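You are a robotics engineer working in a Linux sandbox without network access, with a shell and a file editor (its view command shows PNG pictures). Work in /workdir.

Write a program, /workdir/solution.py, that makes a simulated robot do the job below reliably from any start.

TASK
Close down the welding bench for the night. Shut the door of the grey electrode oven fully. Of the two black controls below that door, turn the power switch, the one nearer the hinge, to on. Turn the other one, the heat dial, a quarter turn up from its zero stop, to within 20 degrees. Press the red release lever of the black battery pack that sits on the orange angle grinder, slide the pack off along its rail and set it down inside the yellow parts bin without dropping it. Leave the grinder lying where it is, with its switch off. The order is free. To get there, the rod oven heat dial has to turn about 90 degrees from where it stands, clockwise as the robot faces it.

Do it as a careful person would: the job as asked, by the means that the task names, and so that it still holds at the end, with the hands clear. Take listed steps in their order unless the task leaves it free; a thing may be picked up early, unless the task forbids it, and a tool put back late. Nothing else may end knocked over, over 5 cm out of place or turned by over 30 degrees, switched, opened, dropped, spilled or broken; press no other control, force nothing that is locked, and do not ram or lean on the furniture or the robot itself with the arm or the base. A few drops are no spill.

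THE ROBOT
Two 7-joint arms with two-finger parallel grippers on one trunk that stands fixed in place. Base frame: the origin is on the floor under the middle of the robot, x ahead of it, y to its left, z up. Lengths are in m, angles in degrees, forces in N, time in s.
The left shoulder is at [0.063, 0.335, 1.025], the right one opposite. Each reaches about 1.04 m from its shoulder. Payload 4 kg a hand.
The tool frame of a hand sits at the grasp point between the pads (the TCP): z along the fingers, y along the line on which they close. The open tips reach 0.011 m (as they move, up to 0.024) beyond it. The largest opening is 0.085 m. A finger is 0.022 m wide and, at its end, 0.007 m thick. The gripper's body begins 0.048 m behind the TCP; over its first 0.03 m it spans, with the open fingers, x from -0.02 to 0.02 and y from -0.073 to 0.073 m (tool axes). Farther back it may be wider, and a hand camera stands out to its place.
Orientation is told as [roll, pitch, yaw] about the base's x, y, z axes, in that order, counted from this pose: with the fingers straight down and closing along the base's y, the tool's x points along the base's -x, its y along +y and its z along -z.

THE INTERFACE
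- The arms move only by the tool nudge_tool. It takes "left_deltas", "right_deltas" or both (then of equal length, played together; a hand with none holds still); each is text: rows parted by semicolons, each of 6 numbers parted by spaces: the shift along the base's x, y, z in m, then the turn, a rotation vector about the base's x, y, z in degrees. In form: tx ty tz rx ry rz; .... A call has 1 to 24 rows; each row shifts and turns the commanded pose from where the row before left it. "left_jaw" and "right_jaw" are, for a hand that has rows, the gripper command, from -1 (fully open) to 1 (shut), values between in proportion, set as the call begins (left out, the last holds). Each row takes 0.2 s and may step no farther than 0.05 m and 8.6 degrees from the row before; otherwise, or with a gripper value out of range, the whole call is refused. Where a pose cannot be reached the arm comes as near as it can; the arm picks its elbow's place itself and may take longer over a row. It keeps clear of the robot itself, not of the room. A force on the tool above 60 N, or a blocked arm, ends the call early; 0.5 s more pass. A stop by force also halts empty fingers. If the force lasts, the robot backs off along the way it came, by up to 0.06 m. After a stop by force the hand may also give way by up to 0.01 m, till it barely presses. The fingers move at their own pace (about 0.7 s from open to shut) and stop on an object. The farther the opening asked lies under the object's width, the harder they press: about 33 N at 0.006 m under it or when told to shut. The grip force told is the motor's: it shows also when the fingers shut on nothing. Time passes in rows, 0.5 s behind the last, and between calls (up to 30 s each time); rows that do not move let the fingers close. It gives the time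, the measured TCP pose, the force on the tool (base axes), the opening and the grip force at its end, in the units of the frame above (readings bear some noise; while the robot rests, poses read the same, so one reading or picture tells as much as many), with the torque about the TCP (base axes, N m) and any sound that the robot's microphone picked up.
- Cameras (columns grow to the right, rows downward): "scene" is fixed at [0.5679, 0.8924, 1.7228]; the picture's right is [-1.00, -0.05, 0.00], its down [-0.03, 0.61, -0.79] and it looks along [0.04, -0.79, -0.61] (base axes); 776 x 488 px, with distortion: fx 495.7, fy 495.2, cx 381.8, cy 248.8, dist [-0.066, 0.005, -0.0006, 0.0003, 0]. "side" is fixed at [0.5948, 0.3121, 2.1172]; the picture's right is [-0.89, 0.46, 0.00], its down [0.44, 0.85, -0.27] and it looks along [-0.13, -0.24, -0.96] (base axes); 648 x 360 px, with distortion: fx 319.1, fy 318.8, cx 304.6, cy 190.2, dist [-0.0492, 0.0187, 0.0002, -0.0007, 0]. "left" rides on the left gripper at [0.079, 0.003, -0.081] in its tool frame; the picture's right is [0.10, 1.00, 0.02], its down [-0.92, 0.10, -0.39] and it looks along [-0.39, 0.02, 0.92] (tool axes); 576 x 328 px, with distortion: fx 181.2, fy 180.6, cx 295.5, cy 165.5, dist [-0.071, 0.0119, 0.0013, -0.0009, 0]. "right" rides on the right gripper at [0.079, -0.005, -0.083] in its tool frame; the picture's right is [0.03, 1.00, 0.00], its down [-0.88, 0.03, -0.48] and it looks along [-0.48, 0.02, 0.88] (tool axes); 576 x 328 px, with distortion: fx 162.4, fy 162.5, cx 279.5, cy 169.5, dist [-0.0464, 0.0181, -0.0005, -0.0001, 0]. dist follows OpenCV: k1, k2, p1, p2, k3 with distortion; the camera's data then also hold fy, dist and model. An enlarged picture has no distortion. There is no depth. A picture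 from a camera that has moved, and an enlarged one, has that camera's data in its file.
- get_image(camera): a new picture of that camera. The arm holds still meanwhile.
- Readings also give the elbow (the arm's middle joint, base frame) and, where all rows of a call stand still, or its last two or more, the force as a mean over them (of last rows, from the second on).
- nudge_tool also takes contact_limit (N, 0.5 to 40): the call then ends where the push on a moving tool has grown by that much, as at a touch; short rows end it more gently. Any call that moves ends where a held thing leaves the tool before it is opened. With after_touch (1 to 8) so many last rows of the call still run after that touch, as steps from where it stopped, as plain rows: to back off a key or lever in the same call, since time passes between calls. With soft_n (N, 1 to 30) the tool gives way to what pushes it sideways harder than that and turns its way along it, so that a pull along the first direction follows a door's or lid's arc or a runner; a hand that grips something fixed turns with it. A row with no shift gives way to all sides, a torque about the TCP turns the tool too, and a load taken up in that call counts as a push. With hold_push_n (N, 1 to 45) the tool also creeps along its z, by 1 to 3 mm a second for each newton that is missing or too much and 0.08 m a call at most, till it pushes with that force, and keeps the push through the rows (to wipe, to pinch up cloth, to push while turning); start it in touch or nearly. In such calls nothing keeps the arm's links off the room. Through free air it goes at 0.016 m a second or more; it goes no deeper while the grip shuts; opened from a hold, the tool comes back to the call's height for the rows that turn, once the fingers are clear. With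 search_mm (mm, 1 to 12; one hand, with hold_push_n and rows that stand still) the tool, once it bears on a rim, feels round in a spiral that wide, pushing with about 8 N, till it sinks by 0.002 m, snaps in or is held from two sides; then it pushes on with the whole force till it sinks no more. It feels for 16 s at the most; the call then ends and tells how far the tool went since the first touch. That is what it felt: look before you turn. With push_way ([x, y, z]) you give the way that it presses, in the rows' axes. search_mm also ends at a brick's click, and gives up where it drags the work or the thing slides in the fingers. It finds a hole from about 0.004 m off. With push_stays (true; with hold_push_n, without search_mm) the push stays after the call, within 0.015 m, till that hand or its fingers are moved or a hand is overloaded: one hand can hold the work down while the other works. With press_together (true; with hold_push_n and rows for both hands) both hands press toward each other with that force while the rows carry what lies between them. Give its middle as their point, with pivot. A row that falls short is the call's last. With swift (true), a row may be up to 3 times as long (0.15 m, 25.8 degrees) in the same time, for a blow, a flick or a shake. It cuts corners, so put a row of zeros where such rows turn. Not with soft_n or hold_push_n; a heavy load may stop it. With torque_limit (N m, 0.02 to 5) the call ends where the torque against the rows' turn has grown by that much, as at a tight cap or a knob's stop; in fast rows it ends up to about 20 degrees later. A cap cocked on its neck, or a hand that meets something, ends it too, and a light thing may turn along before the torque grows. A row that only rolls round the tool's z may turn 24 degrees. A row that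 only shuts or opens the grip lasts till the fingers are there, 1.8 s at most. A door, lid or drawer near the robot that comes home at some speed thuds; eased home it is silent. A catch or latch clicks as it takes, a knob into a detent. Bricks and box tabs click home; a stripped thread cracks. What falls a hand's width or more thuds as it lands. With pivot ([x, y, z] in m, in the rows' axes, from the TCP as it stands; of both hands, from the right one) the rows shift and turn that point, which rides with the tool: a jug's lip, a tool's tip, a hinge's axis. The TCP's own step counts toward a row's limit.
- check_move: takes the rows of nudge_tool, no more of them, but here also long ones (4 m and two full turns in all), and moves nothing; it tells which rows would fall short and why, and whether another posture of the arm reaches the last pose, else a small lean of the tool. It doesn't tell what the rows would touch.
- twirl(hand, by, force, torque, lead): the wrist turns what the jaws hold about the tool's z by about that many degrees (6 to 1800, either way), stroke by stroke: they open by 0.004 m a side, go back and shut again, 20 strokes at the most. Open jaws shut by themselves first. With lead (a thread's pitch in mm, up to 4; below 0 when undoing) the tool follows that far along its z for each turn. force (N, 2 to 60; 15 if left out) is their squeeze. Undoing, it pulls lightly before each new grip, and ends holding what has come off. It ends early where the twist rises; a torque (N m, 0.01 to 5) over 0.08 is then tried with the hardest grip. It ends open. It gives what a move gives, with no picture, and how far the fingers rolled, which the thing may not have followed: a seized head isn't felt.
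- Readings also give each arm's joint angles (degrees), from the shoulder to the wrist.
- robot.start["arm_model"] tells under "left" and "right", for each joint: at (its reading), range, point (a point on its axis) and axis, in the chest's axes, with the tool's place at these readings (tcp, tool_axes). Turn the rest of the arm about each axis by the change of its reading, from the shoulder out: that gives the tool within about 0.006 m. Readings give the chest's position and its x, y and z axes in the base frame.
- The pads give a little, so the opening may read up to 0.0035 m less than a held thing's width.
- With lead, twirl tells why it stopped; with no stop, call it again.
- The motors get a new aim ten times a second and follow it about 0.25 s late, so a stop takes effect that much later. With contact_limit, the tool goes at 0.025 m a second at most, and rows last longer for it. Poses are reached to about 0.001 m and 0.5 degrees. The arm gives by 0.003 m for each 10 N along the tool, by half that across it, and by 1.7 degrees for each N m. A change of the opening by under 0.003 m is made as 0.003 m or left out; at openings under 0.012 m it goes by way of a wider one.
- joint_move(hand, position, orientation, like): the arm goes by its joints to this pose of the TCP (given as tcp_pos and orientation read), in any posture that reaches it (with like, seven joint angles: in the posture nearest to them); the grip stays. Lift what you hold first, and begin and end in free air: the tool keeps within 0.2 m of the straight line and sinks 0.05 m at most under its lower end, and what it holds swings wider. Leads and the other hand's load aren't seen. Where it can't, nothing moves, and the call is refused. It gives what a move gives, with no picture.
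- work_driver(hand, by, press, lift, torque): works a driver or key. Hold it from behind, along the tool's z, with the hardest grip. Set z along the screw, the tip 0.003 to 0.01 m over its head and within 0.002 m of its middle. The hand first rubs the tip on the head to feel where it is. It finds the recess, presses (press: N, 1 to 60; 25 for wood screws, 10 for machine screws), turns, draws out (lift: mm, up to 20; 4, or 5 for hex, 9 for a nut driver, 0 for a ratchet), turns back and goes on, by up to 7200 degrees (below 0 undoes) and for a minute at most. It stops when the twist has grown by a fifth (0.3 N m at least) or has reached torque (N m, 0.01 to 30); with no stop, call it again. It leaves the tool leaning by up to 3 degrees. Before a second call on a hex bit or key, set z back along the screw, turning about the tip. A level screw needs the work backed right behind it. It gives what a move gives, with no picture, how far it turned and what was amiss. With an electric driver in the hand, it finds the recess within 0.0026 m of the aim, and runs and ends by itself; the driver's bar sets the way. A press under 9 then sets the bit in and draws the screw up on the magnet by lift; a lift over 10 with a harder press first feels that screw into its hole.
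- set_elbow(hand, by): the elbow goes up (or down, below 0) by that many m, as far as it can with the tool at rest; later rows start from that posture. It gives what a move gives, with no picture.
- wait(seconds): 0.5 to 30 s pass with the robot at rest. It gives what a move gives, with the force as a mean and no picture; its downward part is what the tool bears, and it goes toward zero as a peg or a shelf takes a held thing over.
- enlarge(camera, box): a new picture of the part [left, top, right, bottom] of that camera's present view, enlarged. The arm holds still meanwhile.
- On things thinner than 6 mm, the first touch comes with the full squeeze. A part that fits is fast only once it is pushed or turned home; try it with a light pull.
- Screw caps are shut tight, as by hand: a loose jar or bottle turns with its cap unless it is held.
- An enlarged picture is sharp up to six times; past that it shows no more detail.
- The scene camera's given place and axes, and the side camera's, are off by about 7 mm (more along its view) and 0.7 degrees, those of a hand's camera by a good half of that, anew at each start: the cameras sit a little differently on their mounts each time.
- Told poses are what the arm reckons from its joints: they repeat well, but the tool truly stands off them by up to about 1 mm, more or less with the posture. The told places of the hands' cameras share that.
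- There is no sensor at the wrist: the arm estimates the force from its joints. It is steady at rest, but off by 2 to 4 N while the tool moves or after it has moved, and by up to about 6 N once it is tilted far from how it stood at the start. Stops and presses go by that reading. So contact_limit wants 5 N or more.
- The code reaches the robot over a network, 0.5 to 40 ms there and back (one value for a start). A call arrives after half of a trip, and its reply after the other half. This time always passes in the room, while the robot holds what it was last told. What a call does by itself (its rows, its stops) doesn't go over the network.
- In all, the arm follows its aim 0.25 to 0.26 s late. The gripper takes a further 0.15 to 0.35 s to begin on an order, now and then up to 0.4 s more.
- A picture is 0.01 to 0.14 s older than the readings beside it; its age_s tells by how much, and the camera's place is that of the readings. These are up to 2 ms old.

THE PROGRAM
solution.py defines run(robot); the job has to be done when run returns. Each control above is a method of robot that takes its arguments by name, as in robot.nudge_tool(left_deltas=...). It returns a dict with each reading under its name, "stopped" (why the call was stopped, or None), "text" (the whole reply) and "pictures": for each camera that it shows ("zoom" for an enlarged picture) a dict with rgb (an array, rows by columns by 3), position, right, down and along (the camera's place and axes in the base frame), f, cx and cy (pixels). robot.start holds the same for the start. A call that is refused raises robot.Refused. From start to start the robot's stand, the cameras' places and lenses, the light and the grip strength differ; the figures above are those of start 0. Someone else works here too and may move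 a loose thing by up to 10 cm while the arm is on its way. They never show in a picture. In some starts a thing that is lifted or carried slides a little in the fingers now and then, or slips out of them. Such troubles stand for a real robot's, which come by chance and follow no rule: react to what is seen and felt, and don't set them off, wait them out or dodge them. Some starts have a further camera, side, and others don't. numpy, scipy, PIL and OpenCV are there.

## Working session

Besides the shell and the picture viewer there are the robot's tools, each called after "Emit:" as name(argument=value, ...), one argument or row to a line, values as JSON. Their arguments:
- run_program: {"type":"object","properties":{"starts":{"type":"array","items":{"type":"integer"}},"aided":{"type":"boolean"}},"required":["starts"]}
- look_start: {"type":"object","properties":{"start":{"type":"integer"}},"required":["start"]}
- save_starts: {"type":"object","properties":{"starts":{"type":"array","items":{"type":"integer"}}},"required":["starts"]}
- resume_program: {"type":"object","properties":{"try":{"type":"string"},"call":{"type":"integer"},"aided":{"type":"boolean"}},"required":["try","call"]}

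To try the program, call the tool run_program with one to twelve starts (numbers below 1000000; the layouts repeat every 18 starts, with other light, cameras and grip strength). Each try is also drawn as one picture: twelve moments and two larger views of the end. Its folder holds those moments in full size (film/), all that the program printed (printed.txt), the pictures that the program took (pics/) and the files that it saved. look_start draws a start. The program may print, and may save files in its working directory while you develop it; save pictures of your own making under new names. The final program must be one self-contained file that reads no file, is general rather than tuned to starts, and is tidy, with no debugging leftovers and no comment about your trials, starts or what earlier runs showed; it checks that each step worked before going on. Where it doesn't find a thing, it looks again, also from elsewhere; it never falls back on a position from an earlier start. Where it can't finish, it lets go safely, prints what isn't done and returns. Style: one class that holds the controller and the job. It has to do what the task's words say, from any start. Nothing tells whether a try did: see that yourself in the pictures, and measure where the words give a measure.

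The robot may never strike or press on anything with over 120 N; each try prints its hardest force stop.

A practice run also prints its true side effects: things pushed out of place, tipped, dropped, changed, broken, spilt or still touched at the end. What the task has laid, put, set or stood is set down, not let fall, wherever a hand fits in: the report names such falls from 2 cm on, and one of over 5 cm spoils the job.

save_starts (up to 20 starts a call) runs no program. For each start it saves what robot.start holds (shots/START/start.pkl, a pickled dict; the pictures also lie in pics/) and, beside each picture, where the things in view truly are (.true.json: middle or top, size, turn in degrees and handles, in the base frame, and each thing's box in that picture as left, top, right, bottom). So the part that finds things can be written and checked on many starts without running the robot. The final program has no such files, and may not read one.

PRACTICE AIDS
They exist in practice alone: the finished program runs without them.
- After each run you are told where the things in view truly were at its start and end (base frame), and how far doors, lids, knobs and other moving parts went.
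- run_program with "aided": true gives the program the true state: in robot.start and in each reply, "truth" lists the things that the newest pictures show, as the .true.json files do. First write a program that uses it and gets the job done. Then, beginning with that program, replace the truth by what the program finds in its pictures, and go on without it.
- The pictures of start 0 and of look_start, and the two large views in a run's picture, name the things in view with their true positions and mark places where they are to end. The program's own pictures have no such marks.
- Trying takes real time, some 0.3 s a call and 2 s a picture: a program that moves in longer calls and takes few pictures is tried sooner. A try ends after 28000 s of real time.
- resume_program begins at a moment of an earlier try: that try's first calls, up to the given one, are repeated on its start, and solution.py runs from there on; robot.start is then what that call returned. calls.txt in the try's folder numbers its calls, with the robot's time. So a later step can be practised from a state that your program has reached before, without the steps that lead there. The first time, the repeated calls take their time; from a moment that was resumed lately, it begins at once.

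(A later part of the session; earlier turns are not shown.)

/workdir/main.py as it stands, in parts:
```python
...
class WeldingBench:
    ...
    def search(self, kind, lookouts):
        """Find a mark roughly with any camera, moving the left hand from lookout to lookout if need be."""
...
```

Emit:
run_program(
  starts=[4,8,9,10,11,14],
)

```text
start 4: the program ran to its end; ended at 217 s after 117 calls; force stops 0; side effects: none; picture: runs/021_start4/film.png
truly, at the start (base frame, m): rod oven door middle [0.491, -0.151, 1.126], turned to 35.0 degrees (shut 0.0, open 110.0); rod oven power switch middle [0.604, -0.059, 0.966], turned to -0.0 degrees (shut 0.0, open 90.0); rod oven heat dial middle [0.597, -0.139, 0.966], turned to -0.0 degrees (shut 0.0, open 120.0); angle grinder middle [0.592, 0.262, 0.946], turned 176.0 degrees; battery pack middle [0.701, 0.224, 0.978], turned 176.0 degrees; parts bin middle [0.914, 0.187, 0.95], turned 176.0 degrees; grinding disc middle [0.472, 0.242, 0.982], turned to 0.0 degrees (shut 0.0, open 360.0); angle grinder switch middle [0.562, 0.235, 0.974], slid to 0.0 (shut 0.0, open 0.012)
truly, at the end (base frame, m): rod oven door middle [0.591, -0.181, 1.126], turned to -0.0 degrees (shut 0.0, open 110.0); rod oven power switch middle [0.604, -0.06, 0.966], turned to 90.0 degrees (shut 0.0, open 90.0); rod oven heat dial middle [0.597, -0.14, 0.966], turned to 91.4 degrees (shut 0.0, open 120.0); angle grinder middle [0.592, 0.262, 0.946], turned 176.0 degrees; battery pack middle [0.905, 0.185, 0.932], turned -98.0 degrees; parts bin middle [0.914, 0.187, 0.95], turned 176.0 degrees; grinding disc middle [0.473, 0.242, 0.982], turned to 0.0 degrees (shut 0.0, open 360.0); angle grinder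 switch middle [0.562, 0.235, 0.974], slid to 0.0 (shut 0.0, open 0.012)
truly, parts that move: rod oven door turns from 0 (shut) to 110 (open) degrees: 35 at the start, -0 to 35 on the way, -0 at the end; rod oven power switch turns from 0 (shut) to 90 (open) degrees: -0 at the start, -0 to 90 on the way, 90 at the end; rod oven heat dial turns from 0 (shut) to 120 (open) degrees: -0 at the start, -0 to 91.4 on the way, 91.4 at the end; grinding disc turns from 0 (shut) to 360 (open) degrees: 0 at the start, 0 to 0 on the way, 0 at the end; angle grinder switch slides from 0 (shut) to 12 (open) mm: 0 at the start, 0 to 0 on the way, 0 at the end; welding bench fourth drawer slides from 0 (shut) to 340 (open) mm: 0 at the start, 0 to 0 on the way, 0 at the end; first battery pack release turns from 0 (shut) to 14 (open) degrees: -0 at the start, -0 to 11.6 on the way, -0 at the end; welding bench third drawer slides from 0 (shut) to 340 (open) mm: 0 at the start, 0 to 0 on the way, 0 at the end
done: shut the oven door
done: turn the power switch on
done: turn the heat dial up
done: put the battery pack in the bin
done: clear the hands

start 8: the program ran to its end; ended at 216 s after 120 calls; force stops 0; side effects: none; picture: runs/021_start8/film.png
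truly, at the start (base frame, m): rod oven door middle [0.481, -0.1, 1.131], turned to 35.0 degrees (shut 0.0, open 110.0); rod oven power switch middle [0.584, 0.003, 0.97], turned to -0.0 degrees (shut 0.0, open 90.0); rod oven heat dial middle [0.586, -0.077, 0.97], turned to -0.0 degrees (shut 0.0, open 120.0); angle grinder middle [0.537, 0.321, 0.951], turned -178.0 degrees; battery pack middle [0.65, 0.295, 0.983], turned -178.0 degrees; parts bin middle [0.866, 0.282, 0.955], turned -178.0 degrees; grinding disc middle [0.421, 0.288, 0.987], turned to 0.0 degrees (shut 0.0, open 360.0); angle grinder switch middle [0.511, 0.291, 0.978], slid to 0.0 (shut 0.0, open 0.012)
truly, at the end (base frame, m): rod oven door middle [0.584, -0.12, 1.131], turned to -0.0 degrees (shut 0.0, open 110.0); rod oven power switch middle [0.584, 0.002, 0.97], turned to 90.0 degrees (shut 0.0, open 90.0); rod oven heat dial middle [0.586, -0.077, 0.97], turned to 90.9 degrees (shut 0.0, open 120.0); angle grinder middle [0.537, 0.321, 0.951], turned -178.0 degrees; battery pack middle [0.85, 0.261, 0.936], turned -88.0 degrees; parts bin middle [0.866, 0.282, 0.955], turned -178.0 degrees; grinding disc middle [0.421, 0.288, 0.987], turned to 0.0 degrees (shut 0.0, open 360.0); angle grinder switch middle [0.511, 0.291, 0.978], slid to 0.0 (shut 0.0, open 0.012)
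truly, parts that move: rod oven door turns from 0 (shut) to 110 (open) degrees: 35 at the start, -0 to 35 on the way, -0 at the end; rod oven power switch turns from 0 (shut) to 90 (open) degrees: -0 at the start, -0 to 90 on the way, 90 at the end; rod oven heat dial turns from 0 (shut) to 120 (open) degrees: -0 at the start, -0 to 90.9 on the way, 90.9 at the end; grinding disc turns from 0 (shut) to 360 (open) degrees: 0 at the start, 0 to 0 on the way, 0 at the end; angle grinder switch slides from 0 (shut) to 12 (open) mm: 0 at the start, 0 to 0 on the way, 0 at the end; first battery pack release turns from 0 (shut) to 14 (open) degrees: -0 at the start, -0 to 12.3 on the way, -0 at the end; welding bench fourth drawer slides from 0 (shut) to 340 (open) mm: 0 at the start, 0 to 0 on the way, 0 at the end; welding bench third drawer slides from 0 (shut) to 340 (open) mm: 0 at the start, 0 to 0 on the way, 0 at the end
done: shut the oven door
done: turn the power switch on
done: turn the heat dial up
done: put the battery pack in the bin
done: clear the hands

start 9: the program ran to its end; ended at 217 s after 117 calls; force stops 0; side effects: none; picture: runs/021_start9/film.png
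truly, at the start (base frame, m): rod oven door middle [0.46, -0.121, 1.114], turned to 39.3 degrees (shut 0.0, open 110.0); rod oven power switch middle [0.585, -0.039, 0.953], turned to -0.0 degrees (shut 0.0, open 90.0); rod oven heat dial middle [0.577, -0.118, 0.953], turned to -0.0 degrees (shut 0.0, open 120.0); angle grinder middle [0.579, 0.282, 0.933], turned 175.0 degrees; battery pack middle [0.688, 0.242, 0.965], turned 175.0 degrees; parts bin middle [0.9, 0.202, 0.937], turned 175.0 degrees; grinding disc middle [0.459, 0.264, 0.969], turned to 0.0 degrees (shut 0.0, open 360.0); angle grinder switch middle [0.548, 0.256, 0.961], slid to 0.0 (shut 0.0, open 0.012)
truly, at the end (base frame, m): rod oven door middle [0.57, -0.161, 1.114], turned to -0.0 degrees (shut 0.0, open 110.0); rod oven power switch middle [0.585, -0.04, 0.953], turned to 90.0 degrees (shut 0.0, open 90.0); rod oven heat dial middle [0.577, -0.119, 0.953], turned to 91.0 degrees (shut 0.0, open 120.0); angle grinder middle [0.579, 0.282, 0.933], turned 175.0 degrees; battery pack middle [0.881, 0.177, 0.919], turned -100.0 degrees; parts bin middle [0.9, 0.202, 0.937], turned 175.0 degrees; grinding disc middle [0.459, 0.264, 0.969], turned to 0.0 degrees (shut 0.0, open 360.0); angle grinder switch middle [0.548, 0.256, 0.961], slid to 0.0 (shut 0.0, open 0.012)
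truly, parts that move: rod oven door turns from 0 (shut) to 110 (open) degrees: 39.3 at the start, -0 to 39.3 on the way, -0 at the end; rod oven power switch turns from 0 (shut) to 90 (open) degrees: -0 at the start, -0 to 90 on the way, 90 at the end; rod oven heat dial turns from 0 (shut) to 120 (open) degrees: -0 at the start, -0 to 91 on the way, 91 at the end; grinding disc turns from 0 (shut) to 360 (open) degrees: 0 at the start, 0 to 0 on the way, 0 at the end; angle grinder switch slides from 0 (shut) to 12 (open) mm: 0 at the start, 0 to 0 on the way, 0 at the end; first battery pack release turns from 0 (shut) to 14 (open) degrees: -0 at the start, -0 to 13 on the way, -0 at the end; welding bench fourth drawer slides from 0 (shut) to 340 (open) mm: 0 at the start, 0 to 0 on the way, 0 at the end; welding bench third drawer slides from 0 (shut) to 340 (open) mm: 0 at the start, 0 to 0 on the way, 0 at the end
done: shut the oven door
done: turn the power switch on
done: turn the heat dial up
done: put the battery pack in the bin
done: clear the hands

start 10: the program ran to its end; ended at 214 s after 121 calls; force stops 0; side effects: none; picture: runs/021_start10/film.png
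truly, at the start (base frame, m): rod oven door middle [0.491, -0.068, 1.111], turned to 38.7 degrees (shut 0.0, open 110.0); rod oven power switch middle [0.594, 0.039, 0.951], turned to -0.0 degrees (shut 0.0, open 90.0); rod oven heat dial middle [0.603, -0.04, 0.95], turned to -0.0 degrees (shut 0.0, open 120.0); angle grinder middle [0.518, 0.352, 0.931], turned -173.0 degrees; battery pack middle [0.634, 0.336, 0.963], turned -173.0 degrees; parts bin middle [0.849, 0.342, 0.935], turned -173.0 degrees; grinding disc middle [0.405, 0.308, 0.967], turned to 0.0 degrees (shut 0.0, open 360.0); angle grinder switch middle [0.495, 0.319, 0.959], slid to 0.0 (shut 0.0, open 0.012)
truly, at the end (base frame, m): rod oven door middle [0.605, -0.083, 1.111], turned to -0.0 degrees (shut 0.0, open 110.0); rod oven power switch middle [0.594, 0.039, 0.951], turned to 90.0 degrees (shut 0.0, open 90.0); rod oven heat dial middle [0.603, -0.041, 0.951], turned to 90.9 degrees (shut 0.0, open 120.0); angle grinder middle [0.518, 0.352, 0.931], turned -173.0 degrees; battery pack middle [0.839, 0.327, 0.917], turned -79.0 degrees; parts bin middle [0.849, 0.342, 0.935], turned -173.0 degrees; grinding disc middle [0.405, 0.308, 0.967], turned to 0.0 degrees (shut 0.0, open 360.0); angle grinder switch middle [0.495, 0.319, 0.959], slid to 0.0 (shut 0.0, open 0.012)
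truly, parts that move: rod oven door turns from 0 (shut) to 110 (open) degrees: 38.7 at the start, -0 to 38.7 on the way, -0 at the end; rod oven power switch turns from 0 (shut) to 90 (open) degrees: -0 at the start, -0 to 90 on the way, 90 at the end; rod oven heat dial turns from 0 (shut) to 120 (open) degrees: -0 at the start, -0 to 90.9 on the way, 90.9 at the end; grinding disc turns from 0 (shut) to 360 (open) degrees: 0 at the start, 0 to 0 on the way, 0 at the end; angle grinder switch slides from 0 (shut) to 12 (open) mm: 0 at the start, 0 to 0 on the way, 0 at the end; first battery pack release turns from 0 (shut) to 14 (open) degrees: -0 at the start, -0 to 13.7 on the way, -0 at the end; welding bench fourth drawer slides from 0 (shut) to 340 (open) mm: 0 at the start, 0 to 0 on the way, 0 at the end; welding bench third drawer slides from 0 (shut) to 340 (open) mm: 0 at the start, 0 to 0 on the way, 0 at the end
done: shut the oven door
done: turn the power switch on
done: turn the heat dial up
done: put the battery pack in the bin
done: clear the hands

start 11: the program ran to its end; ended at 216 s after 122 calls; force stops 0; side effects: none; picture: runs/021_start11/film.png
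truly, at the start (base frame, m): rod oven door middle [0.48, -0.117, 1.118], turned to 35.0 degrees (shut 0.0, open 110.0); rod oven power switch middle [0.581, -0.012, 0.958], turned to -0.0 degrees (shut 0.0, open 90.0); rod oven heat dial middle [0.585, -0.092, 0.958], turned to -0.0 degrees (shut 0.0, open 120.0); angle grinder middle [0.531, 0.305, 0.938], turned -178.0 degrees; battery pack middle [0.645, 0.28, 0.97], turned -178.0 degrees; parts bin middle [0.86, 0.27, 0.942], turned -178.0 degrees; grinding disc middle [0.415, 0.271, 0.974], turned to 0.0 degrees (shut 0.0, open 360.0); angle grinder switch middle [0.505, 0.275, 0.966], slid to 0.0 (shut 0.0, open 0.012); first battery pack release middle [0.683, 0.282, 0.978], turned to -0.0 degrees (shut 0.0, open 14.0)
truly, at the end (base frame, m): rod oven door middle [0.583, -0.135, 1.118], turned to -0.0 degrees (shut 0.0, open 110.0); rod oven power switch middle [0.581, -0.013, 0.958], turned to 90.0 degrees (shut 0.0, open 90.0); rod oven heat dial middle [0.585, -0.093, 0.958], turned to 91.0 degrees (shut 0.0, open 120.0); angle grinder middle [0.531, 0.305, 0.938], turned -178.0 degrees; battery pack middle [0.847, 0.257, 0.924], turned -84.0 degrees; parts bin middle [0.86, 0.27, 0.942], turned -178.0 degrees; grinding disc middle [0.415, 0.271, 0.974], turned to 0.0 degrees (shut 0.0, open 360.0); angle grinder switch middle [0.505, 0.275, 0.966], slid to 0.0 (shut 0.0, open 0.012)
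truly, parts that move: rod oven door turns from 0 (shut) to 110 (open) degrees: 35 at the start, -0 to 35 on the way, -0 at the end; rod oven power switch turns from 0 (shut) to 90 (open) degrees: -0 at the start, -0 to 90 on the way, 90 at the end; rod oven heat dial turns from 0 (shut) to 120 (open) degrees: -0 at the start, -0 to 91 on the way, 91 at the end; grinding disc turns from 0 (shut) to 360 (open) degrees: 0 at the start, 0 to 0 on the way, 0 at the end; angle grinder switch slides from 0 (shut) to 12 (open) mm: 0 at the start, 0 to 0 on the way, 0 at the end; first battery pack release turns from 0 (shut) to 14 (open) degrees: -0 at the start, -0 to 13.8 on the way, -0 at the end; welding bench fourth drawer slides from 0 (shut) to 340 (open) mm: 0 at the start, 0 to 0 on the way, 0 at the end; welding bench third drawer slides from 0 (shut) to 340 (open) mm: 0 at the start, 0 to 0 on the way, 0 at the end
done: shut the oven door
done: turn the power switch on
done: turn the heat dial up
done: put the battery pack in the bin
done: clear the hands

start 14: the program ran to its end; ended at 210 s after 121 calls; force stops 0; side effects: none; picture: runs/021_start14/film.png
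truly, at the start (base frame, m): rod oven door middle [0.478, -0.049, 1.13], turned to 40.3 degrees (shut 0.0, open 110.0); rod oven power switch middle [0.586, 0.055, 0.969], turned to -0.0 degrees (shut 0.0, open 90.0); rod oven heat dial middle [0.594, -0.024, 0.969], turned to -0.0 degrees (shut 0.0, open 120.0); angle grinder middle [0.514, 0.369, 0.95], turned -174.0 degrees; battery pack middle [0.629, 0.352, 0.982], turned -174.0 degrees; parts bin middle [0.845, 0.355, 0.954], turned -174.0 degrees; grinding disc middle [0.401, 0.327, 0.986], turned to 0.0 degrees (shut 0.0, open 360.0); angle grinder switch middle [0.49, 0.336, 0.978], slid to 0.0 (shut 0.0, open 0.012)
truly, at the end (base frame, m): rod oven door middle [0.596, -0.067, 1.13], turned to -0.0 degrees (shut 0.0, open 110.0); rod oven power switch middle [0.586, 0.055, 0.969], turned to 90.0 degrees (shut 0.0, open 90.0); rod oven heat dial middle [0.595, -0.025, 0.969], turned to 90.8 degrees (shut 0.0, open 120.0); angle grinder middle [0.514, 0.369, 0.95], turned -174.0 degrees; battery pack middle [0.843, 0.343, 0.935], turned -78.0 degrees; parts bin middle [0.845, 0.355, 0.954], turned -174.0 degrees; grinding disc middle [0.401, 0.327, 0.986], turned to 0.0 degrees (shut 0.0, open 360.0); angle grinder switch middle [0.49, 0.336, 0.978], slid to 0.0 (shut 0.0, open 0.012)
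truly, parts that move: rod oven door turns from 0 (shut) to 110 (open) degrees: 40.3 at the start, -0 to 40.3 on the way, -0 at the end; rod oven power switch turns from 0 (shut) to 90 (open) degrees: -0 at the start, -0 to 90 on the way, 90 at the end; rod oven heat dial turns from 0 (shut) to 120 (open) degrees: -0 at the start, -0 to 90.8 on the way, 90.8 at the end; grinding disc turns from 0 (shut) to 360 (open) degrees: 0 at the start, 0 to 0 on the way, 0 at the end; angle grinder switch slides from 0 (shut) to 12 (open) mm: 0 at the start, 0 to 0 on the way, 0 at the end; first battery pack release turns from 0 (shut) to 14 (open) degrees: -0 at the start, -0 to 13.8 on the way, -0 at the end; welding bench fourth drawer slides from 0 (shut) to 340 (open) mm: 0 at the start, 0 to 0 on the way, 0 at the end; welding bench third drawer slides from 0 (shut) to 340 (open) mm: 0 at the start, 0 to 0 on the way, 0 at the end
done: shut the oven door
done: turn the power switch on
done: turn the heat dial up
done: put the battery pack in the bin
done: clear the hands
```

```bash
cd /workdir && cp main.py main_v1.py && cat > sumlog.py <<'E'
import sys,glob,re
for pat in sys.argv[1:]:
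  for d in sorted(glob.glob(f'runs/{pat}_start*')):
    L=open(d+'/log.txt').read().split('\n'); out=[]
    g=lambda k:[l for l in L if k in l]
    out.append('conf '+' '.join('%.1f'%(1000*float(l.split()[-1])) for l in g('# confirm')))
    out.append('low '+' '.join('%.1f'%(1000*float(l.split()[-1])) for l in g('# lowest')))
    out.append('mis '+(re.search(r'mis (\[.*?\])',g('# adjust')[-1]).group(1) if g('# adjust') else ''))
    out.append('hand '+' '.join('None' if 'None' in l else str([round(1000*float(x)) for x in re.search(r'\[(.*?)\]',l).group(1).split(',')]).replace(' ','') for l in g('pack_in_hand')))
    out.append('none '+' '.join(l.split()[0]+l.split()[2][0] for l in g('!NONE')))
    out.append(' '.join(l.split()[0]+':'+('REF' if 'REFUSED' in l else 'TROUBLE' if 'TROUBLE' in l else 'reach' if 'out of reach' in l else 'left' if 'left the tool' in l else 'thud') for l in L if re.search('REFUSED|TROUBLE|out of reach|left the tool|thud',l)))
    print(d[5:],' | '.join(out))
E
python3 sumlog.py 021; sed 's/ T \[[^]]*\]//' runs/021_start10/log.txt | cut -c1-150 | awk '$1>=88' | grep -v detect | grep -v '#'
```

```text
021_start10 conf 0.4 0.4 0.6 | low 69.9 5.2 | mis [0.2 0.4 0.5 1.4] | hand [-3,0,11] [-2,0,10] [-2,0,11] | none  | 15:REF 24:REF 88:REF
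021_start11 conf 0.9 0.8 0.9 | low 70.9 6.4 | mis [0.3 0.4 0.7 1.4] | hand [-2,1,10] [-1,0,10] [-1,0,10] | none 68b | 15:REF 24:REF 89:REF
021_start14 conf 1.1 1.1 1.3 | low 69.2 2.1 | mis [0.3 0.3 0.5 1.3] | hand [-3,0,13] [-3,0,14] [-3,0,14] | none  | 15:REF 24:REF 88:REF
021_start4 conf 0.7 1.0 0.9 | low 70.4 2.9 | mis [0.7 0.6 0.8 1.1] | hand [-4,1,11] [-3,2,11] [-2,1,11] | none  | 
021_start8 conf 0.5 0.5 0.5 | low 69.8 5.6 | mis [0.2 0.5 0.8 1.1] | hand [-3,1,10] [-2,1,10] [-2,1,10] | none  | 11:REF 24:REF 88:REF
021_start9 conf 1.7 1.8 1.7 | low 69.7 4.7 | mis [0.3 0.4 0.9 1.2] | hand [-4,0,12] [-4,0,11] [-4,1,11] | none  | 
88 !REFUSED joint_move it found no way there; nothing moved
89 nudge r 157.8 [0.3563, 0.154, 1.2232] F [0.6, -0.1, -0.3] g 0.0 q [11, 17, -68, 77, 30, 58, -67]  
90 nudge r 160.9 [0.5487, 0.3188, 1.0109] F [-0.1, -0.2, -1.5] g 0.0 q [34, 54, -49, 54, 51, 46, -65]  
93 nudge r 164.7 [0.5484, 0.318, 0.9781] F [0.7, 0.3, 0.9] g 0.0 q [34, 55, -46, 58, 52, 41, -68]  !["stopped in row 16 (right hand): the force on the
94 nudge r 166.8 [0.548, 0.3176, 0.9779] F [-4.6, -7.1, 23.8] g 0.0 q [33, 54, -45, 61, 53, 38, -70]  
97 nudge l 170.1 [0.6413, 0.3374, 0.9726] F [3.8, -0.8, -2.1] g 0.0852 q [-14, 52, -8, 45, -14, 96, 89]  
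98 nudge l 171.6 [0.6377, 0.3371, 0.9738] F [5.0, 1.6, 3.9] g 0.0704 q [-14, 51, -8, 45, -14, 96, 89]  !['heard: pop']
99 nudge l 172.3 [0.6375, 0.3371, 0.9742] F [2.9, 0.0, 0.1] g 0.0704 q [-14, 51, -8, 45, -14, 96, 89]  !['heard: snap']
100 nudge l 175.0 [0.6378, 0.3368, 0.9931] F [3.8, -0.5, -7.4] g 0.0704 q [-14, 51, -8, 42, -14, 99, 88]  !['heard: pop']
101 nudge r 176.5 [0.5481, 0.3176, 0.9845] F [1.0, 1.9, -1.3] g 0.0 q [34, 55, -46, 58, 50, 42, -67]  
102 nudge r 179.6 [0.3561, 0.1544, 1.2228] F [0.4, 0.2, -0.9] g 0.0 q [12, 16, -64, 78, 28, 57, -66]  
103 joint r 183.6 [0.2761, -0.4529, 1.291] F [0.0, 0.3, -0.7] g 0.0 q [-27, -12, 2, 72, 1, 108, -1] dq3 
104 nudge l 185.7 [0.6377, 0.337, 1.0433] F [4.4, 0.6, -4.5] g 0.0704 q [-13, 51, -8, 33, -14, 108, 85]  
107 nudge l 191.1 [0.8167, 0.3354, 1.0431] F [2.4, 0.4, -4.7] g 0.0704 q [-1, 54, 12, 26, -18, 81, -6]  
108 nudge l 192.2 [0.8376, 0.3346, 1.0433] F [3.6, 0.0, -7.0] g 0.0704 q [-3, 64, 15, 2, -22, 93, -11]  
112 nudge l 197.4 [0.8397, 0.3347, 0.9414] F [4.1, 0.8, -4.1] g 0.0704 q [10, 68, 75, 28, -78, 87, 5]  
113 nudge l 200.2 [0.8387, 0.3347, 0.9307] F [2.9, 0.2, -1.1] g 0.0704 q [11, 69, 74, 32, -78, 85, 7]  !["stopped in row 12 (left hand): the force on 
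116 nudge l 201.4 [0.8383, 0.335, 0.9308] F [4.7, 0.3, -0.6] g 0.0852 q [10, 69, 74, 31, -78, 86, 7]  
117 nudge l 204.3 [0.8375, 0.3353, 1.0445] F [4.8, 0.2, -1.2] g 0.0852 q [0, 64, 72, 5, -78, 94, -9]  
118 joint l 208.5 [0.6844, 0.343, 1.1328] F [4.9, 1.2, -3.1] g 0.0852 q [21, 18, 31, 83, -18, 44, 14] dq1 
120 joint l 212.4 [0.2924, 0.2403, 1.2907] F [5.9, -0.4, -2.5] g 0.0852 q [20, -12, 0, 72, 0, 108, 14] dq0 
121 joint l 213.8 [0.2851, 0.2229, 1.2908] F [3.9, 1.7, -3.5] g 0.0852 q [23, -12, -2, 72, 0, 108, 0] dq2 
```

Emit:
run_program(
  starts=[105,2311,40417,70123,131313,250006,388881,512345],
)

```text
start 105: the program ran to its end; ended at 212 s after 120 calls; force stops 0; side effects: none; picture: runs/022_start105/film.png
truly, at the start (base frame, m): rod oven door middle [0.481, -0.131, 1.129], turned to 35.0 degrees (shut 0.0, open 110.0); rod oven power switch middle [0.58, -0.024, 0.969], turned to -0.0 degrees (shut 0.0, open 90.0); rod oven heat dial middle [0.585, -0.104, 0.969], turned to -0.0 degrees (shut 0.0, open 120.0); angle grinder middle [0.523, 0.292, 0.949], turned -176.0 degrees; battery pack middle [0.637, 0.27, 0.981], turned -176.0 degrees; parts bin middle [0.853, 0.264, 0.953], turned -176.0 degrees; grinding disc middle [0.407, 0.255, 0.985], turned to 0.0 degrees (shut 0.0, open 360.0); angle grinder switch middle [0.497, 0.261, 0.977], slid to 0.0 (shut 0.0, open 0.012); first battery pack release middle [0.675, 0.272, 0.989], turned to -0.0 degrees (shut 0.0, open 14.0)
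truly, at the end (base frame, m): rod oven door middle [0.584, -0.146, 1.129], turned to -0.0 degrees (shut 0.0, open 110.0); rod oven power switch middle [0.58, -0.025, 0.969], turned to 90.0 degrees (shut 0.0, open 90.0); rod oven heat dial middle [0.585, -0.104, 0.969], turned to 91.0 degrees (shut 0.0, open 120.0); angle grinder middle [0.523, 0.292, 0.949], turned -176.0 degrees; battery pack middle [0.841, 0.25, 0.935], turned -85.0 degrees; parts bin middle [0.853, 0.264, 0.953], turned -176.0 degrees; grinding disc middle [0.407, 0.256, 0.985], turned to 0.0 degrees (shut 0.0, open 360.0); angle grinder switch middle [0.497, 0.261, 0.977], slid to 0.0 (shut 0.0, open 0.012)
truly, parts that move: rod oven door turns from 0 (shut) to 110 (open) degrees: 35 at the start, -0 to 35 on the way, -0 at the end; rod oven power switch turns from 0 (shut) to 90 (open) degrees: -0 at the start, -0 to 90 on the way, 90 at the end; rod oven heat dial turns from 0 (shut) to 120 (open) degrees: -0 at the start, -0 to 91 on the way, 91 at the end; grinding disc turns from 0 (shut) to 360 (open) degrees: 0 at the start, 0 to 0 on the way, 0 at the end; angle grinder switch slides from 0 (shut) to 12 (open) mm: 0 at the start, 0 to 0 on the way, 0 at the end; first battery pack release turns from 0 (shut) to 14 (open) degrees: -0 at the start, -0 to 13.4 on the way, -0 at the end; welding bench fourth drawer slides from 0 (shut) to 340 (open) mm: 0 at the start, 0 to 0 on the way, 0 at the end; welding bench third drawer slides from 0 (shut) to 340 (open) mm: 0 at the start, 0 to 0 on the way, 0 at the end
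done: shut the oven door
done: turn the power switch on
done: turn the heat dial up
done: put the battery pack in the bin
done: clear the hands

start 2311: the program ran to its end; ended at 234 s after 137 calls; force stops 0; side effects: none; picture: runs/022_start2311/film.png
truly, at the start (base frame, m): rod oven door middle [0.443, -0.224, 1.126], turned to 35.0 degrees (shut 0.0, open 110.0); rod oven power switch middle [0.557, -0.133, 0.966], turned to -0.0 degrees (shut 0.0, open 90.0); rod oven heat dial middle [0.55, -0.213, 0.966], turned to -0.0 degrees (shut 0.0, open 120.0); angle grinder middle [0.547, 0.188, 0.946], turned 175.0 degrees; battery pack middle [0.657, 0.149, 0.978], turned 175.0 degrees; parts bin middle [0.869, 0.111, 0.95], turned 175.0 degrees; grinding disc middle [0.428, 0.169, 0.982], turned to 0.0 degrees (shut 0.0, open 360.0); angle grinder switch middle [0.517, 0.161, 0.974], slid to 0.0 (shut 0.0, open 0.012); first battery pack release middle [0.694, 0.146, 0.986], turned to -0.0 degrees (shut 0.0, open 14.0)
truly, at the end (base frame, m): rod oven door middle [0.543, -0.255, 1.126], turned to -0.0 degrees (shut 0.0, open 110.0); rod oven power switch middle [0.557, -0.134, 0.966], turned to 90.0 degrees (shut 0.0, open 90.0); rod oven heat dial middle [0.55, -0.213, 0.966], turned to 90.9 degrees (shut 0.0, open 120.0); angle grinder middle [0.547, 0.188, 0.946], turned 175.0 degrees; battery pack middle [0.851, 0.109, 0.932], turned -95.0 degrees; parts bin middle [0.869, 0.111, 0.95], turned 175.0 degrees; grinding disc middle [0.428, 0.169, 0.982], turned to -0.0 degrees (shut 0.0, open 360.0); angle grinder switch middle [0.517, 0.161, 0.974], slid to 0.0 (shut 0.0, open 0.012)
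truly, parts that move: rod oven door turns from 0 (shut) to 110 (open) degrees: 35 at the start, -0 to 35 on the way, -0 at the end; rod oven power switch turns from 0 (shut) to 90 (open) degrees: -0 at the start, -0 to 90 on the way, 90 at the end; rod oven heat dial turns from 0 (shut) to 120 (open) degrees: -0 at the start, -0 to 90.9 on the way, 90.9 at the end; grinding disc turns from 0 (shut) to 360 (open) degrees: 0 at the start, 0 to 0 on the way, -0 at the end; angle grinder switch slides from 0 (shut) to 12 (open) mm: 0 at the start, 0 to 0 on the way, 0 at the end; first battery pack release turns from 0 (shut) to 14 (open) degrees: -0 at the start, -0 to 13.7 on the way, -0 at the end; welding bench fourth drawer slides from 0 (shut) to 340 (open) mm: 0 at the start, 0 to 0 on the way, 0 at the end; welding bench third drawer slides from 0 (shut) to 340 (open) mm: 0 at the start, 0 to 0 on the way, 0 at the end
done: shut the oven door
done: turn the power switch on
done: turn the heat dial up
done: put the battery pack in the bin
done: clear the hands

start 40417: the program ran to its end; ended at 211 s after 117 calls; force stops 0; side effects: none; picture: runs/022_start40417/film.png
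truly, at the start (base frame, m): rod oven door middle [0.443, -0.224, 1.126], turned to 35.0 degrees (shut 0.0, open 110.0); rod oven power switch middle [0.557, -0.133, 0.966], turned to -0.0 degrees (shut 0.0, open 90.0); rod oven heat dial middle [0.55, -0.213, 0.966], turned to -0.0 degrees (shut 0.0, open 120.0); angle grinder middle [0.547, 0.188, 0.946], turned 175.0 degrees; battery pack middle [0.657, 0.149, 0.978], turned 175.0 degrees; parts bin middle [0.869, 0.111, 0.95], turned 175.0 degrees; grinding disc middle [0.428, 0.169, 0.982], turned to 0.0 degrees (shut 0.0, open 360.0); angle grinder switch middle [0.517, 0.161, 0.974], slid to 0.0 (shut 0.0, open 0.012); first battery pack release middle [0.694, 0.146, 0.986], turned to -0.0 degrees (shut 0.0, open 14.0)
truly, at the end (base frame, m): rod oven door middle [0.543, -0.255, 1.126], turned to -0.0 degrees (shut 0.0, open 110.0); rod oven power switch middle [0.557, -0.134, 0.966], turned to 90.0 degrees (shut 0.0, open 90.0); rod oven heat dial middle [0.55, -0.213, 0.966], turned to 90.6 degrees (shut 0.0, open 120.0); angle grinder middle [0.547, 0.188, 0.946], turned 175.0 degrees; battery pack middle [0.851, 0.088, 0.932], turned -103.0 degrees; parts bin middle [0.869, 0.111, 0.95], turned 175.0 degrees; grinding disc middle [0.428, 0.169, 0.982], turned to 0.0 degrees (shut 0.0, open 360.0); angle grinder switch middle [0.517, 0.161, 0.974], slid to 0.0 (shut 0.0, open 0.012)
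truly, parts that move: rod oven door turns from 0 (shut) to 110 (open) degrees: 35 at the start, -0 to 35 on the way, -0 at the end; rod oven power switch turns from 0 (shut) to 90 (open) degrees: -0 at the start, -0 to 90 on the way, 90 at the end; rod oven heat dial turns from 0 (shut) to 120 (open) degrees: -0 at the start, -0 to 90.6 on the way, 90.6 at the end; grinding disc turns from 0 (shut) to 360 (open) degrees: 0 at the start, 0 to 0 on the way, 0 at the end; angle grinder switch slides from 0 (shut) to 12 (open) mm: 0 at the start, 0 to 0 on the way, 0 at the end; first battery pack release turns from 0 (shut) to 14 (open) degrees: -0 at the start, -0 to 12.3 on the way, -0 at the end; welding bench fourth drawer slides from 0 (shut) to 340 (open) mm: 0 at the start, 0 to 0 on the way, 0 at the end; welding bench third drawer slides from 0 (shut) to 340 (open) mm: 0 at the start, 0 to 0 on the way, 0 at the end
done: shut the oven door
done: turn the power switch on
done: turn the heat dial up
done: put the battery pack in the bin
done: clear the hands

start 70123: the program ran to its end; ended at 220 s after 118 calls; force stops 0; side effects: none; picture: runs/022_start70123/film.png
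truly, at the start (base frame, m): rod oven door middle [0.472, -0.145, 1.129], turned to 39.4 degrees (shut 0.0, open 110.0); rod oven power switch middle [0.598, -0.064, 0.968], turned to -0.0 degrees (shut 0.0, open 90.0); rod oven heat dial middle [0.59, -0.143, 0.968], turned to -0.0 degrees (shut 0.0, open 120.0); angle grinder middle [0.594, 0.258, 0.949], turned 174.0 degrees; battery pack middle [0.703, 0.217, 0.981], turned 174.0 degrees; parts bin middle [0.914, 0.175, 0.953], turned 174.0 degrees; grinding disc middle [0.474, 0.24, 0.985], turned to 0.0 degrees (shut 0.0, open 360.0); angle grinder switch middle [0.563, 0.231, 0.976], slid to 0.0 (shut 0.0, open 0.012)
truly, at the end (base frame, m): rod oven door middle [0.582, -0.185, 1.129], turned to -0.0 degrees (shut 0.0, open 110.0); rod oven power switch middle [0.598, -0.064, 0.968], turned to 90.0 degrees (shut 0.0, open 90.0); rod oven heat dial middle [0.589, -0.144, 0.968], turned to 90.7 degrees (shut 0.0, open 120.0); angle grinder middle [0.594, 0.258, 0.949], turned 174.0 degrees; battery pack middle [0.905, 0.17, 0.934], turned -100.0 degrees; parts bin middle [0.914, 0.175, 0.953], turned 174.0 degrees; grinding disc middle [0.474, 0.24, 0.985], turned to 0.0 degrees (shut 0.0, open 360.0); angle grinder switch middle [0.564, 0.231, 0.976], slid to 0.0 (shut 0.0, open 0.012)
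truly, parts that move: rod oven door turns from 0 (shut) to 110 (open) degrees: 39.4 at the start, -0 to 39.4 on the way, -0 at the end; rod oven power switch turns from 0 (shut) to 90 (open) degrees: -0 at the start, -0 to 90 on the way, 90 at the end; rod oven heat dial turns from 0 (shut) to 120 (open) degrees: -0 at the start, -0 to 90.7 on the way, 90.7 at the end; grinding disc turns from 0 (shut) to 360 (open) degrees: 0 at the start, 0 to 0 on the way, 0 at the end; angle grinder switch slides from 0 (shut) to 12 (open) mm: 0 at the start, 0 to 0 on the way, 0 at the end; first battery pack release turns from 0 (shut) to 14 (open) degrees: -0 at the start, -0 to 12.8 on the way, -0 at the end; welding bench fourth drawer slides from 0 (shut) to 340 (open) mm: 0 at the start, 0 to 0 on the way, 0 at the end; welding bench third drawer slides from 0 (shut) to 340 (open) mm: 0 at the start, 0 to 0 on the way, 0 at the end
done: shut the oven door
done: turn the power switch on
done: turn the heat dial up
done: put the battery pack in the bin
done: clear the hands

start 131313: the program ran to its end; ended at 218 s after 120 calls; force stops 0; side effects: none; picture: runs/022_start131313/film.png
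truly, at the start (base frame, m): rod oven door middle [0.471, -0.034, 1.121], turned to 40.0 degrees (shut 0.0, open 110.0); rod oven power switch middle [0.577, 0.072, 0.96], turned to -0.0 degrees (shut 0.0, open 90.0); rod oven heat dial middle [0.586, -0.008, 0.96], turned to -0.0 degrees (shut 0.0, open 120.0); angle grinder middle [0.503, 0.384, 0.94], turned -173.0 degrees; battery pack middle [0.618, 0.368, 0.972], turned -173.0 degrees; parts bin middle [0.834, 0.373, 0.944], turned -173.0 degrees; grinding disc middle [0.39, 0.341, 0.976], turned to 0.0 degrees (shut 0.0, open 360.0); angle grinder switch middle [0.479, 0.352, 0.968], slid to 0.0 (shut 0.0, open 0.012)
truly, at the end (base frame, m): rod oven door middle [0.588, -0.051, 1.121], turned to -0.0 degrees (shut 0.0, open 110.0); rod oven power switch middle [0.577, 0.071, 0.96], turned to 90.0 degrees (shut 0.0, open 90.0); rod oven heat dial middle [0.586, -0.009, 0.96], turned to 90.9 degrees (shut 0.0, open 120.0); angle grinder middle [0.503, 0.384, 0.94], turned -173.0 degrees; battery pack middle [0.828, 0.354, 0.926], turned -79.0 degrees; parts bin middle [0.834, 0.373, 0.944], turned -173.0 degrees; grinding disc middle [0.39, 0.341, 0.976], turned to 0.0 degrees (shut 0.0, open 360.0); angle grinder switch middle [0.479, 0.352, 0.968], slid to 0.0 (shut 0.0, open 0.012)
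truly, parts that move: rod oven door turns from 0 (shut) to 110 (open) degrees: 40 at the start, -0 to 40 on the way, -0 at the end; rod oven power switch turns from 0 (shut) to 90 (open) degrees: -0 at the start, -0 to 90 on the way, 90 at the end; rod oven heat dial turns from 0 (shut) to 120 (open) degrees: -0 at the start, -0 to 90.9 on the way, 90.9 at the end; grinding disc turns from 0 (shut) to 360 (open) degrees: 0 at the start, 0 to 0 on the way, 0 at the end; angle grinder switch slides from 0 (shut) to 12 (open) mm: 0 at the start, 0 to 0 on the way, 0 at the end; first battery pack release turns from 0 (shut) to 14 (open) degrees: -0 at the start, -0 to 12.2 on the way, -0 at the end; welding bench fourth drawer slides from 0 (shut) to 340 (open) mm: 0 at the start, 0 to 0 on the way, 0 at the end; welding bench third drawer slides from 0 (shut) to 340 (open) mm: 0 at the start, 0 to 0 on the way, 0 at the end
done: shut the oven door
done: turn the power switch on
done: turn the heat dial up
done: put the battery pack in the bin
done: clear the hands

start 250006: the program ran to its end; ended at 333 s after 185 calls; force stops 0; side effects: none; picture: runs/022_start250006/film.png
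truly, at the start (base frame, m): rod oven door middle [0.491, -0.151, 1.126], turned to 35.0 degrees (shut 0.0, open 110.0); rod oven power switch middle [0.604, -0.059, 0.966], turned to -0.0 degrees (shut 0.0, open 90.0); rod oven heat dial middle [0.597, -0.139, 0.966], turned to -0.0 degrees (shut 0.0, open 120.0); angle grinder middle [0.592, 0.262, 0.946], turned 176.0 degrees; battery pack middle [0.702, 0.224, 0.978], turned 176.0 degrees; parts bin middle [0.914, 0.187, 0.95], turned 176.0 degrees; grinding disc middle [0.472, 0.241, 0.982], turned to 0.0 degrees (shut 0.0, open 360.0); angle grinder switch middle [0.562, 0.234, 0.974], slid to 0.0 (shut 0.0, open 0.012)
truly, at the end (base frame, m): rod oven door middle [0.59, -0.181, 1.126], turned to -0.0 degrees (shut 0.0, open 110.0); rod oven power switch middle [0.604, -0.06, 0.966], turned to 90.0 degrees (shut 0.0, open 90.0); rod oven heat dial middle [0.597, -0.14, 0.966], turned to 90.8 degrees (shut 0.0, open 120.0); angle grinder middle [0.593, 0.263, 0.946], turned 176.0 degrees; battery pack middle [0.904, 0.181, 0.932], turned -96.0 degrees; parts bin middle [0.915, 0.187, 0.95], turned 176.0 degrees; grinding disc middle [0.474, 0.242, 0.982], turned to -0.0 degrees (shut 0.0, open 360.0); angle grinder switch middle [0.564, 0.235, 0.974], slid to 0.0 (shut 0.0, open 0.012)
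truly, parts that move: rod oven door turns from 0 (shut) to 110 (open) degrees: 35 at the start, -0 to 35 on the way, -0 at the end; rod oven power switch turns from 0 (shut) to 90 (open) degrees: -0 at the start, -0 to 90 on the way, 90 at the end; rod oven heat dial turns from 0 (shut) to 120 (open) degrees: -0 at the start, -0 to 90.8 on the way, 90.8 at the end; grinding disc turns from 0 (shut) to 360 (open) degrees: 0 at the start, 0 to 0 on the way, -0 at the end; angle grinder switch slides from 0 (shut) to 12 (open) mm: 0 at the start, 0 to 0 on the way, 0 at the end; welding bench fourth drawer slides from 0 (shut) to 340 (open) mm: 0 at the start, 0 to 0 on the way, 0 at the end; first battery pack release turns from 0 (shut) to 14 (open) degrees: -0 at the start, -0 to 13.4 on the way, -0 at the end; welding bench third drawer slides from 0 (shut) to 340 (open) mm: 0 at the start, 0 to 0 on the way, 0 at the end
done: shut the oven door
done: turn the power switch on
done: turn the heat dial up
trouble at 97 RuntimeError("the fingers don't get round the pack")
trouble at 131 RuntimeError("the fingers don't get round the pack")
done: put the battery pack in the bin
done: clear the hands

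start 388881: the program ran to its end; ended at 415 s after 235 calls; force stops 0; side effects: none; picture: runs/022_start388881/film.png
truly, at the start (base frame, m): rod oven door middle [0.46, -0.121, 1.114], turned to 39.3 degrees (shut 0.0, open 110.0); rod oven power switch middle [0.585, -0.039, 0.953], turned to -0.0 degrees (shut 0.0, open 90.0); rod oven heat dial middle [0.577, -0.118, 0.953], turned to -0.0 degrees (shut 0.0, open 120.0); angle grinder middle [0.579, 0.282, 0.933], turned 175.0 degrees; battery pack middle [0.688, 0.242, 0.965], turned 175.0 degrees; parts bin middle [0.9, 0.202, 0.937], turned 175.0 degrees; grinding disc middle [0.459, 0.264, 0.969], turned to 0.0 degrees (shut 0.0, open 360.0); electrode bundle middle [0.778, -0.178, 1.047], turned 175.0 degrees; angle grinder switch middle [0.548, 0.256, 0.961], slid to 0.0 (shut 0.0, open 0.012)
truly, at the end (base frame, m): rod oven door middle [0.57, -0.161, 1.114], turned to -0.0 degrees (shut 0.0, open 110.0); rod oven power switch middle [0.585, -0.04, 0.953], turned to 89.9 degrees (shut 0.0, open 90.0); rod oven heat dial middle [0.577, -0.119, 0.953], turned to 90.7 degrees (shut 0.0, open 120.0); angle grinder middle [0.579, 0.282, 0.933], turned 175.0 degrees; battery pack middle [0.688, 0.242, 0.965], turned 175.0 degrees; parts bin middle [0.9, 0.202, 0.937], turned 175.0 degrees; grinding disc middle [0.459, 0.264, 0.969], turned to 0.0 degrees (shut 0.0, open 360.0); angle grinder switch middle [0.548, 0.256, 0.961], slid to 0.0 (shut 0.0, open 0.012)
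truly, parts that move: rod oven door turns from 0 (shut) to 110 (open) degrees: 39.3 at the start, -0 to 39.3 on the way, -0 at the end; rod oven power switch turns from 0 (shut) to 90 (open) degrees: -0 at the start, -0 to 90 on the way, 89.9 at the end; rod oven heat dial turns from 0 (shut) to 120 (open) degrees: -0 at the start, -0 to 90.7 on the way, 90.7 at the end; grinding disc turns from 0 (shut) to 360 (open) degrees: 0 at the start, 0 to 0 on the way, 0 at the end; angle grinder switch slides from 0 (shut) to 12 (open) mm: 0 at the start, 0 to 0 on the way, 0 at the end; first battery pack release turns from 0 (shut) to 14 (open) degrees: -0 at the start, -0 to -0 on the way, -0 at the end; welding bench fourth drawer slides from 0 (shut) to 340 (open) mm: 0 at the start, 0 to 0 on the way, 0 at the end; welding bench third drawer slides from 0 (shut) to 340 (open) mm: 0 at the start, 0 to 0 on the way, 0 at the end
done: shut the oven door
done: turn the power switch on
done: turn the heat dial up
trouble at 97 RuntimeError("the fingers don't get round the pack")
trouble at 131 RuntimeError("the fingers don't get round the pack")
trouble at 165 RuntimeError("the fingers don't get round the pack")
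trouble at 199 RuntimeError("the fingers don't get round the pack")
trouble at 233 RuntimeError("the fingers don't get round the pack")
NOT DONE: put the battery pack in the bin: the fingers don't get round the pack
done: clear the hands

start 512345: the program ran to its end; ended at 228 s after 133 calls; force stops 0; side effects: none; picture: runs/022_start512345/film.png
truly, at the start (base frame, m): rod oven door middle [0.48, -0.117, 1.118], turned to 35.0 degrees (shut 0.0, open 110.0); rod oven power switch middle [0.581, -0.012, 0.958], turned to -0.0 degrees (shut 0.0, open 90.0); rod oven heat dial middle [0.585, -0.092, 0.958], turned to -0.0 degrees (shut 0.0, open 120.0); angle grinder middle [0.531, 0.305, 0.938], turned -178.0 degrees; battery pack middle [0.645, 0.281, 0.97], turned -178.0 degrees; parts bin middle [0.86, 0.27, 0.942], turned -178.0 degrees; grinding disc middle [0.415, 0.271, 0.974], turned to 0.0 degrees (shut 0.0, open 360.0); angle grinder switch middle [0.505, 0.275, 0.966], slid to 0.0 (shut 0.0, open 0.012); first battery pack release middle [0.683, 0.282, 0.978], turned to -0.0 degrees (shut 0.0, open 14.0)
truly, at the end (base frame, m): rod oven door middle [0.583, -0.135, 1.118], turned to -0.0 degrees (shut 0.0, open 110.0); rod oven power switch middle [0.581, -0.013, 0.958], turned to 90.0 degrees (shut 0.0, open 90.0); rod oven heat dial middle [0.585, -0.093, 0.958], turned to 91.0 degrees (shut 0.0, open 120.0); angle grinder middle [0.531, 0.305, 0.938], turned -178.0 degrees; battery pack middle [0.849, 0.255, 0.924], turned -84.0 degrees; parts bin middle [0.86, 0.27, 0.942], turned -178.0 degrees; grinding disc middle [0.415, 0.271, 0.974], turned to 0.0 degrees (shut 0.0, open 360.0); angle grinder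 switch middle [0.505, 0.275, 0.966], slid to 0.0 (shut 0.0, open 0.012)
truly, parts that move: rod oven door turns from 0 (shut) to 110 (open) degrees: 35 at the start, -0 to 35 on the way, -0 at the end; rod oven power switch turns from 0 (shut) to 90 (open) degrees: -0 at the start, -0 to 90 on the way, 90 at the end; rod oven heat dial turns from 0 (shut) to 120 (open) degrees: -0 at the start, -0 to 91 on the way, 91 at the end; grinding disc turns from 0 (shut) to 360 (open) degrees: 0 at the start, 0 to 0 on the way, 0 at the end; angle grinder switch slides from 0 (shut) to 12 (open) mm: 0 at the start, 0 to 0 on the way, 0 at the end; first battery pack release turns from 0 (shut) to 14 (open) degrees: -0 at the start, -0 to 13.4 on the way, -0 at the end; welding bench fourth drawer slides from 0 (shut) to 340 (open) mm: 0 at the start, 0 to 0 on the way, 0 at the end; welding bench third drawer slides from 0 (shut) to 340 (open) mm: -0 at the start, -0 to -0 on the way, -0 at the end
done: shut the oven door
done: turn the power switch on
done: turn the heat dial up
done: put the battery pack in the bin
done: clear the hands
```

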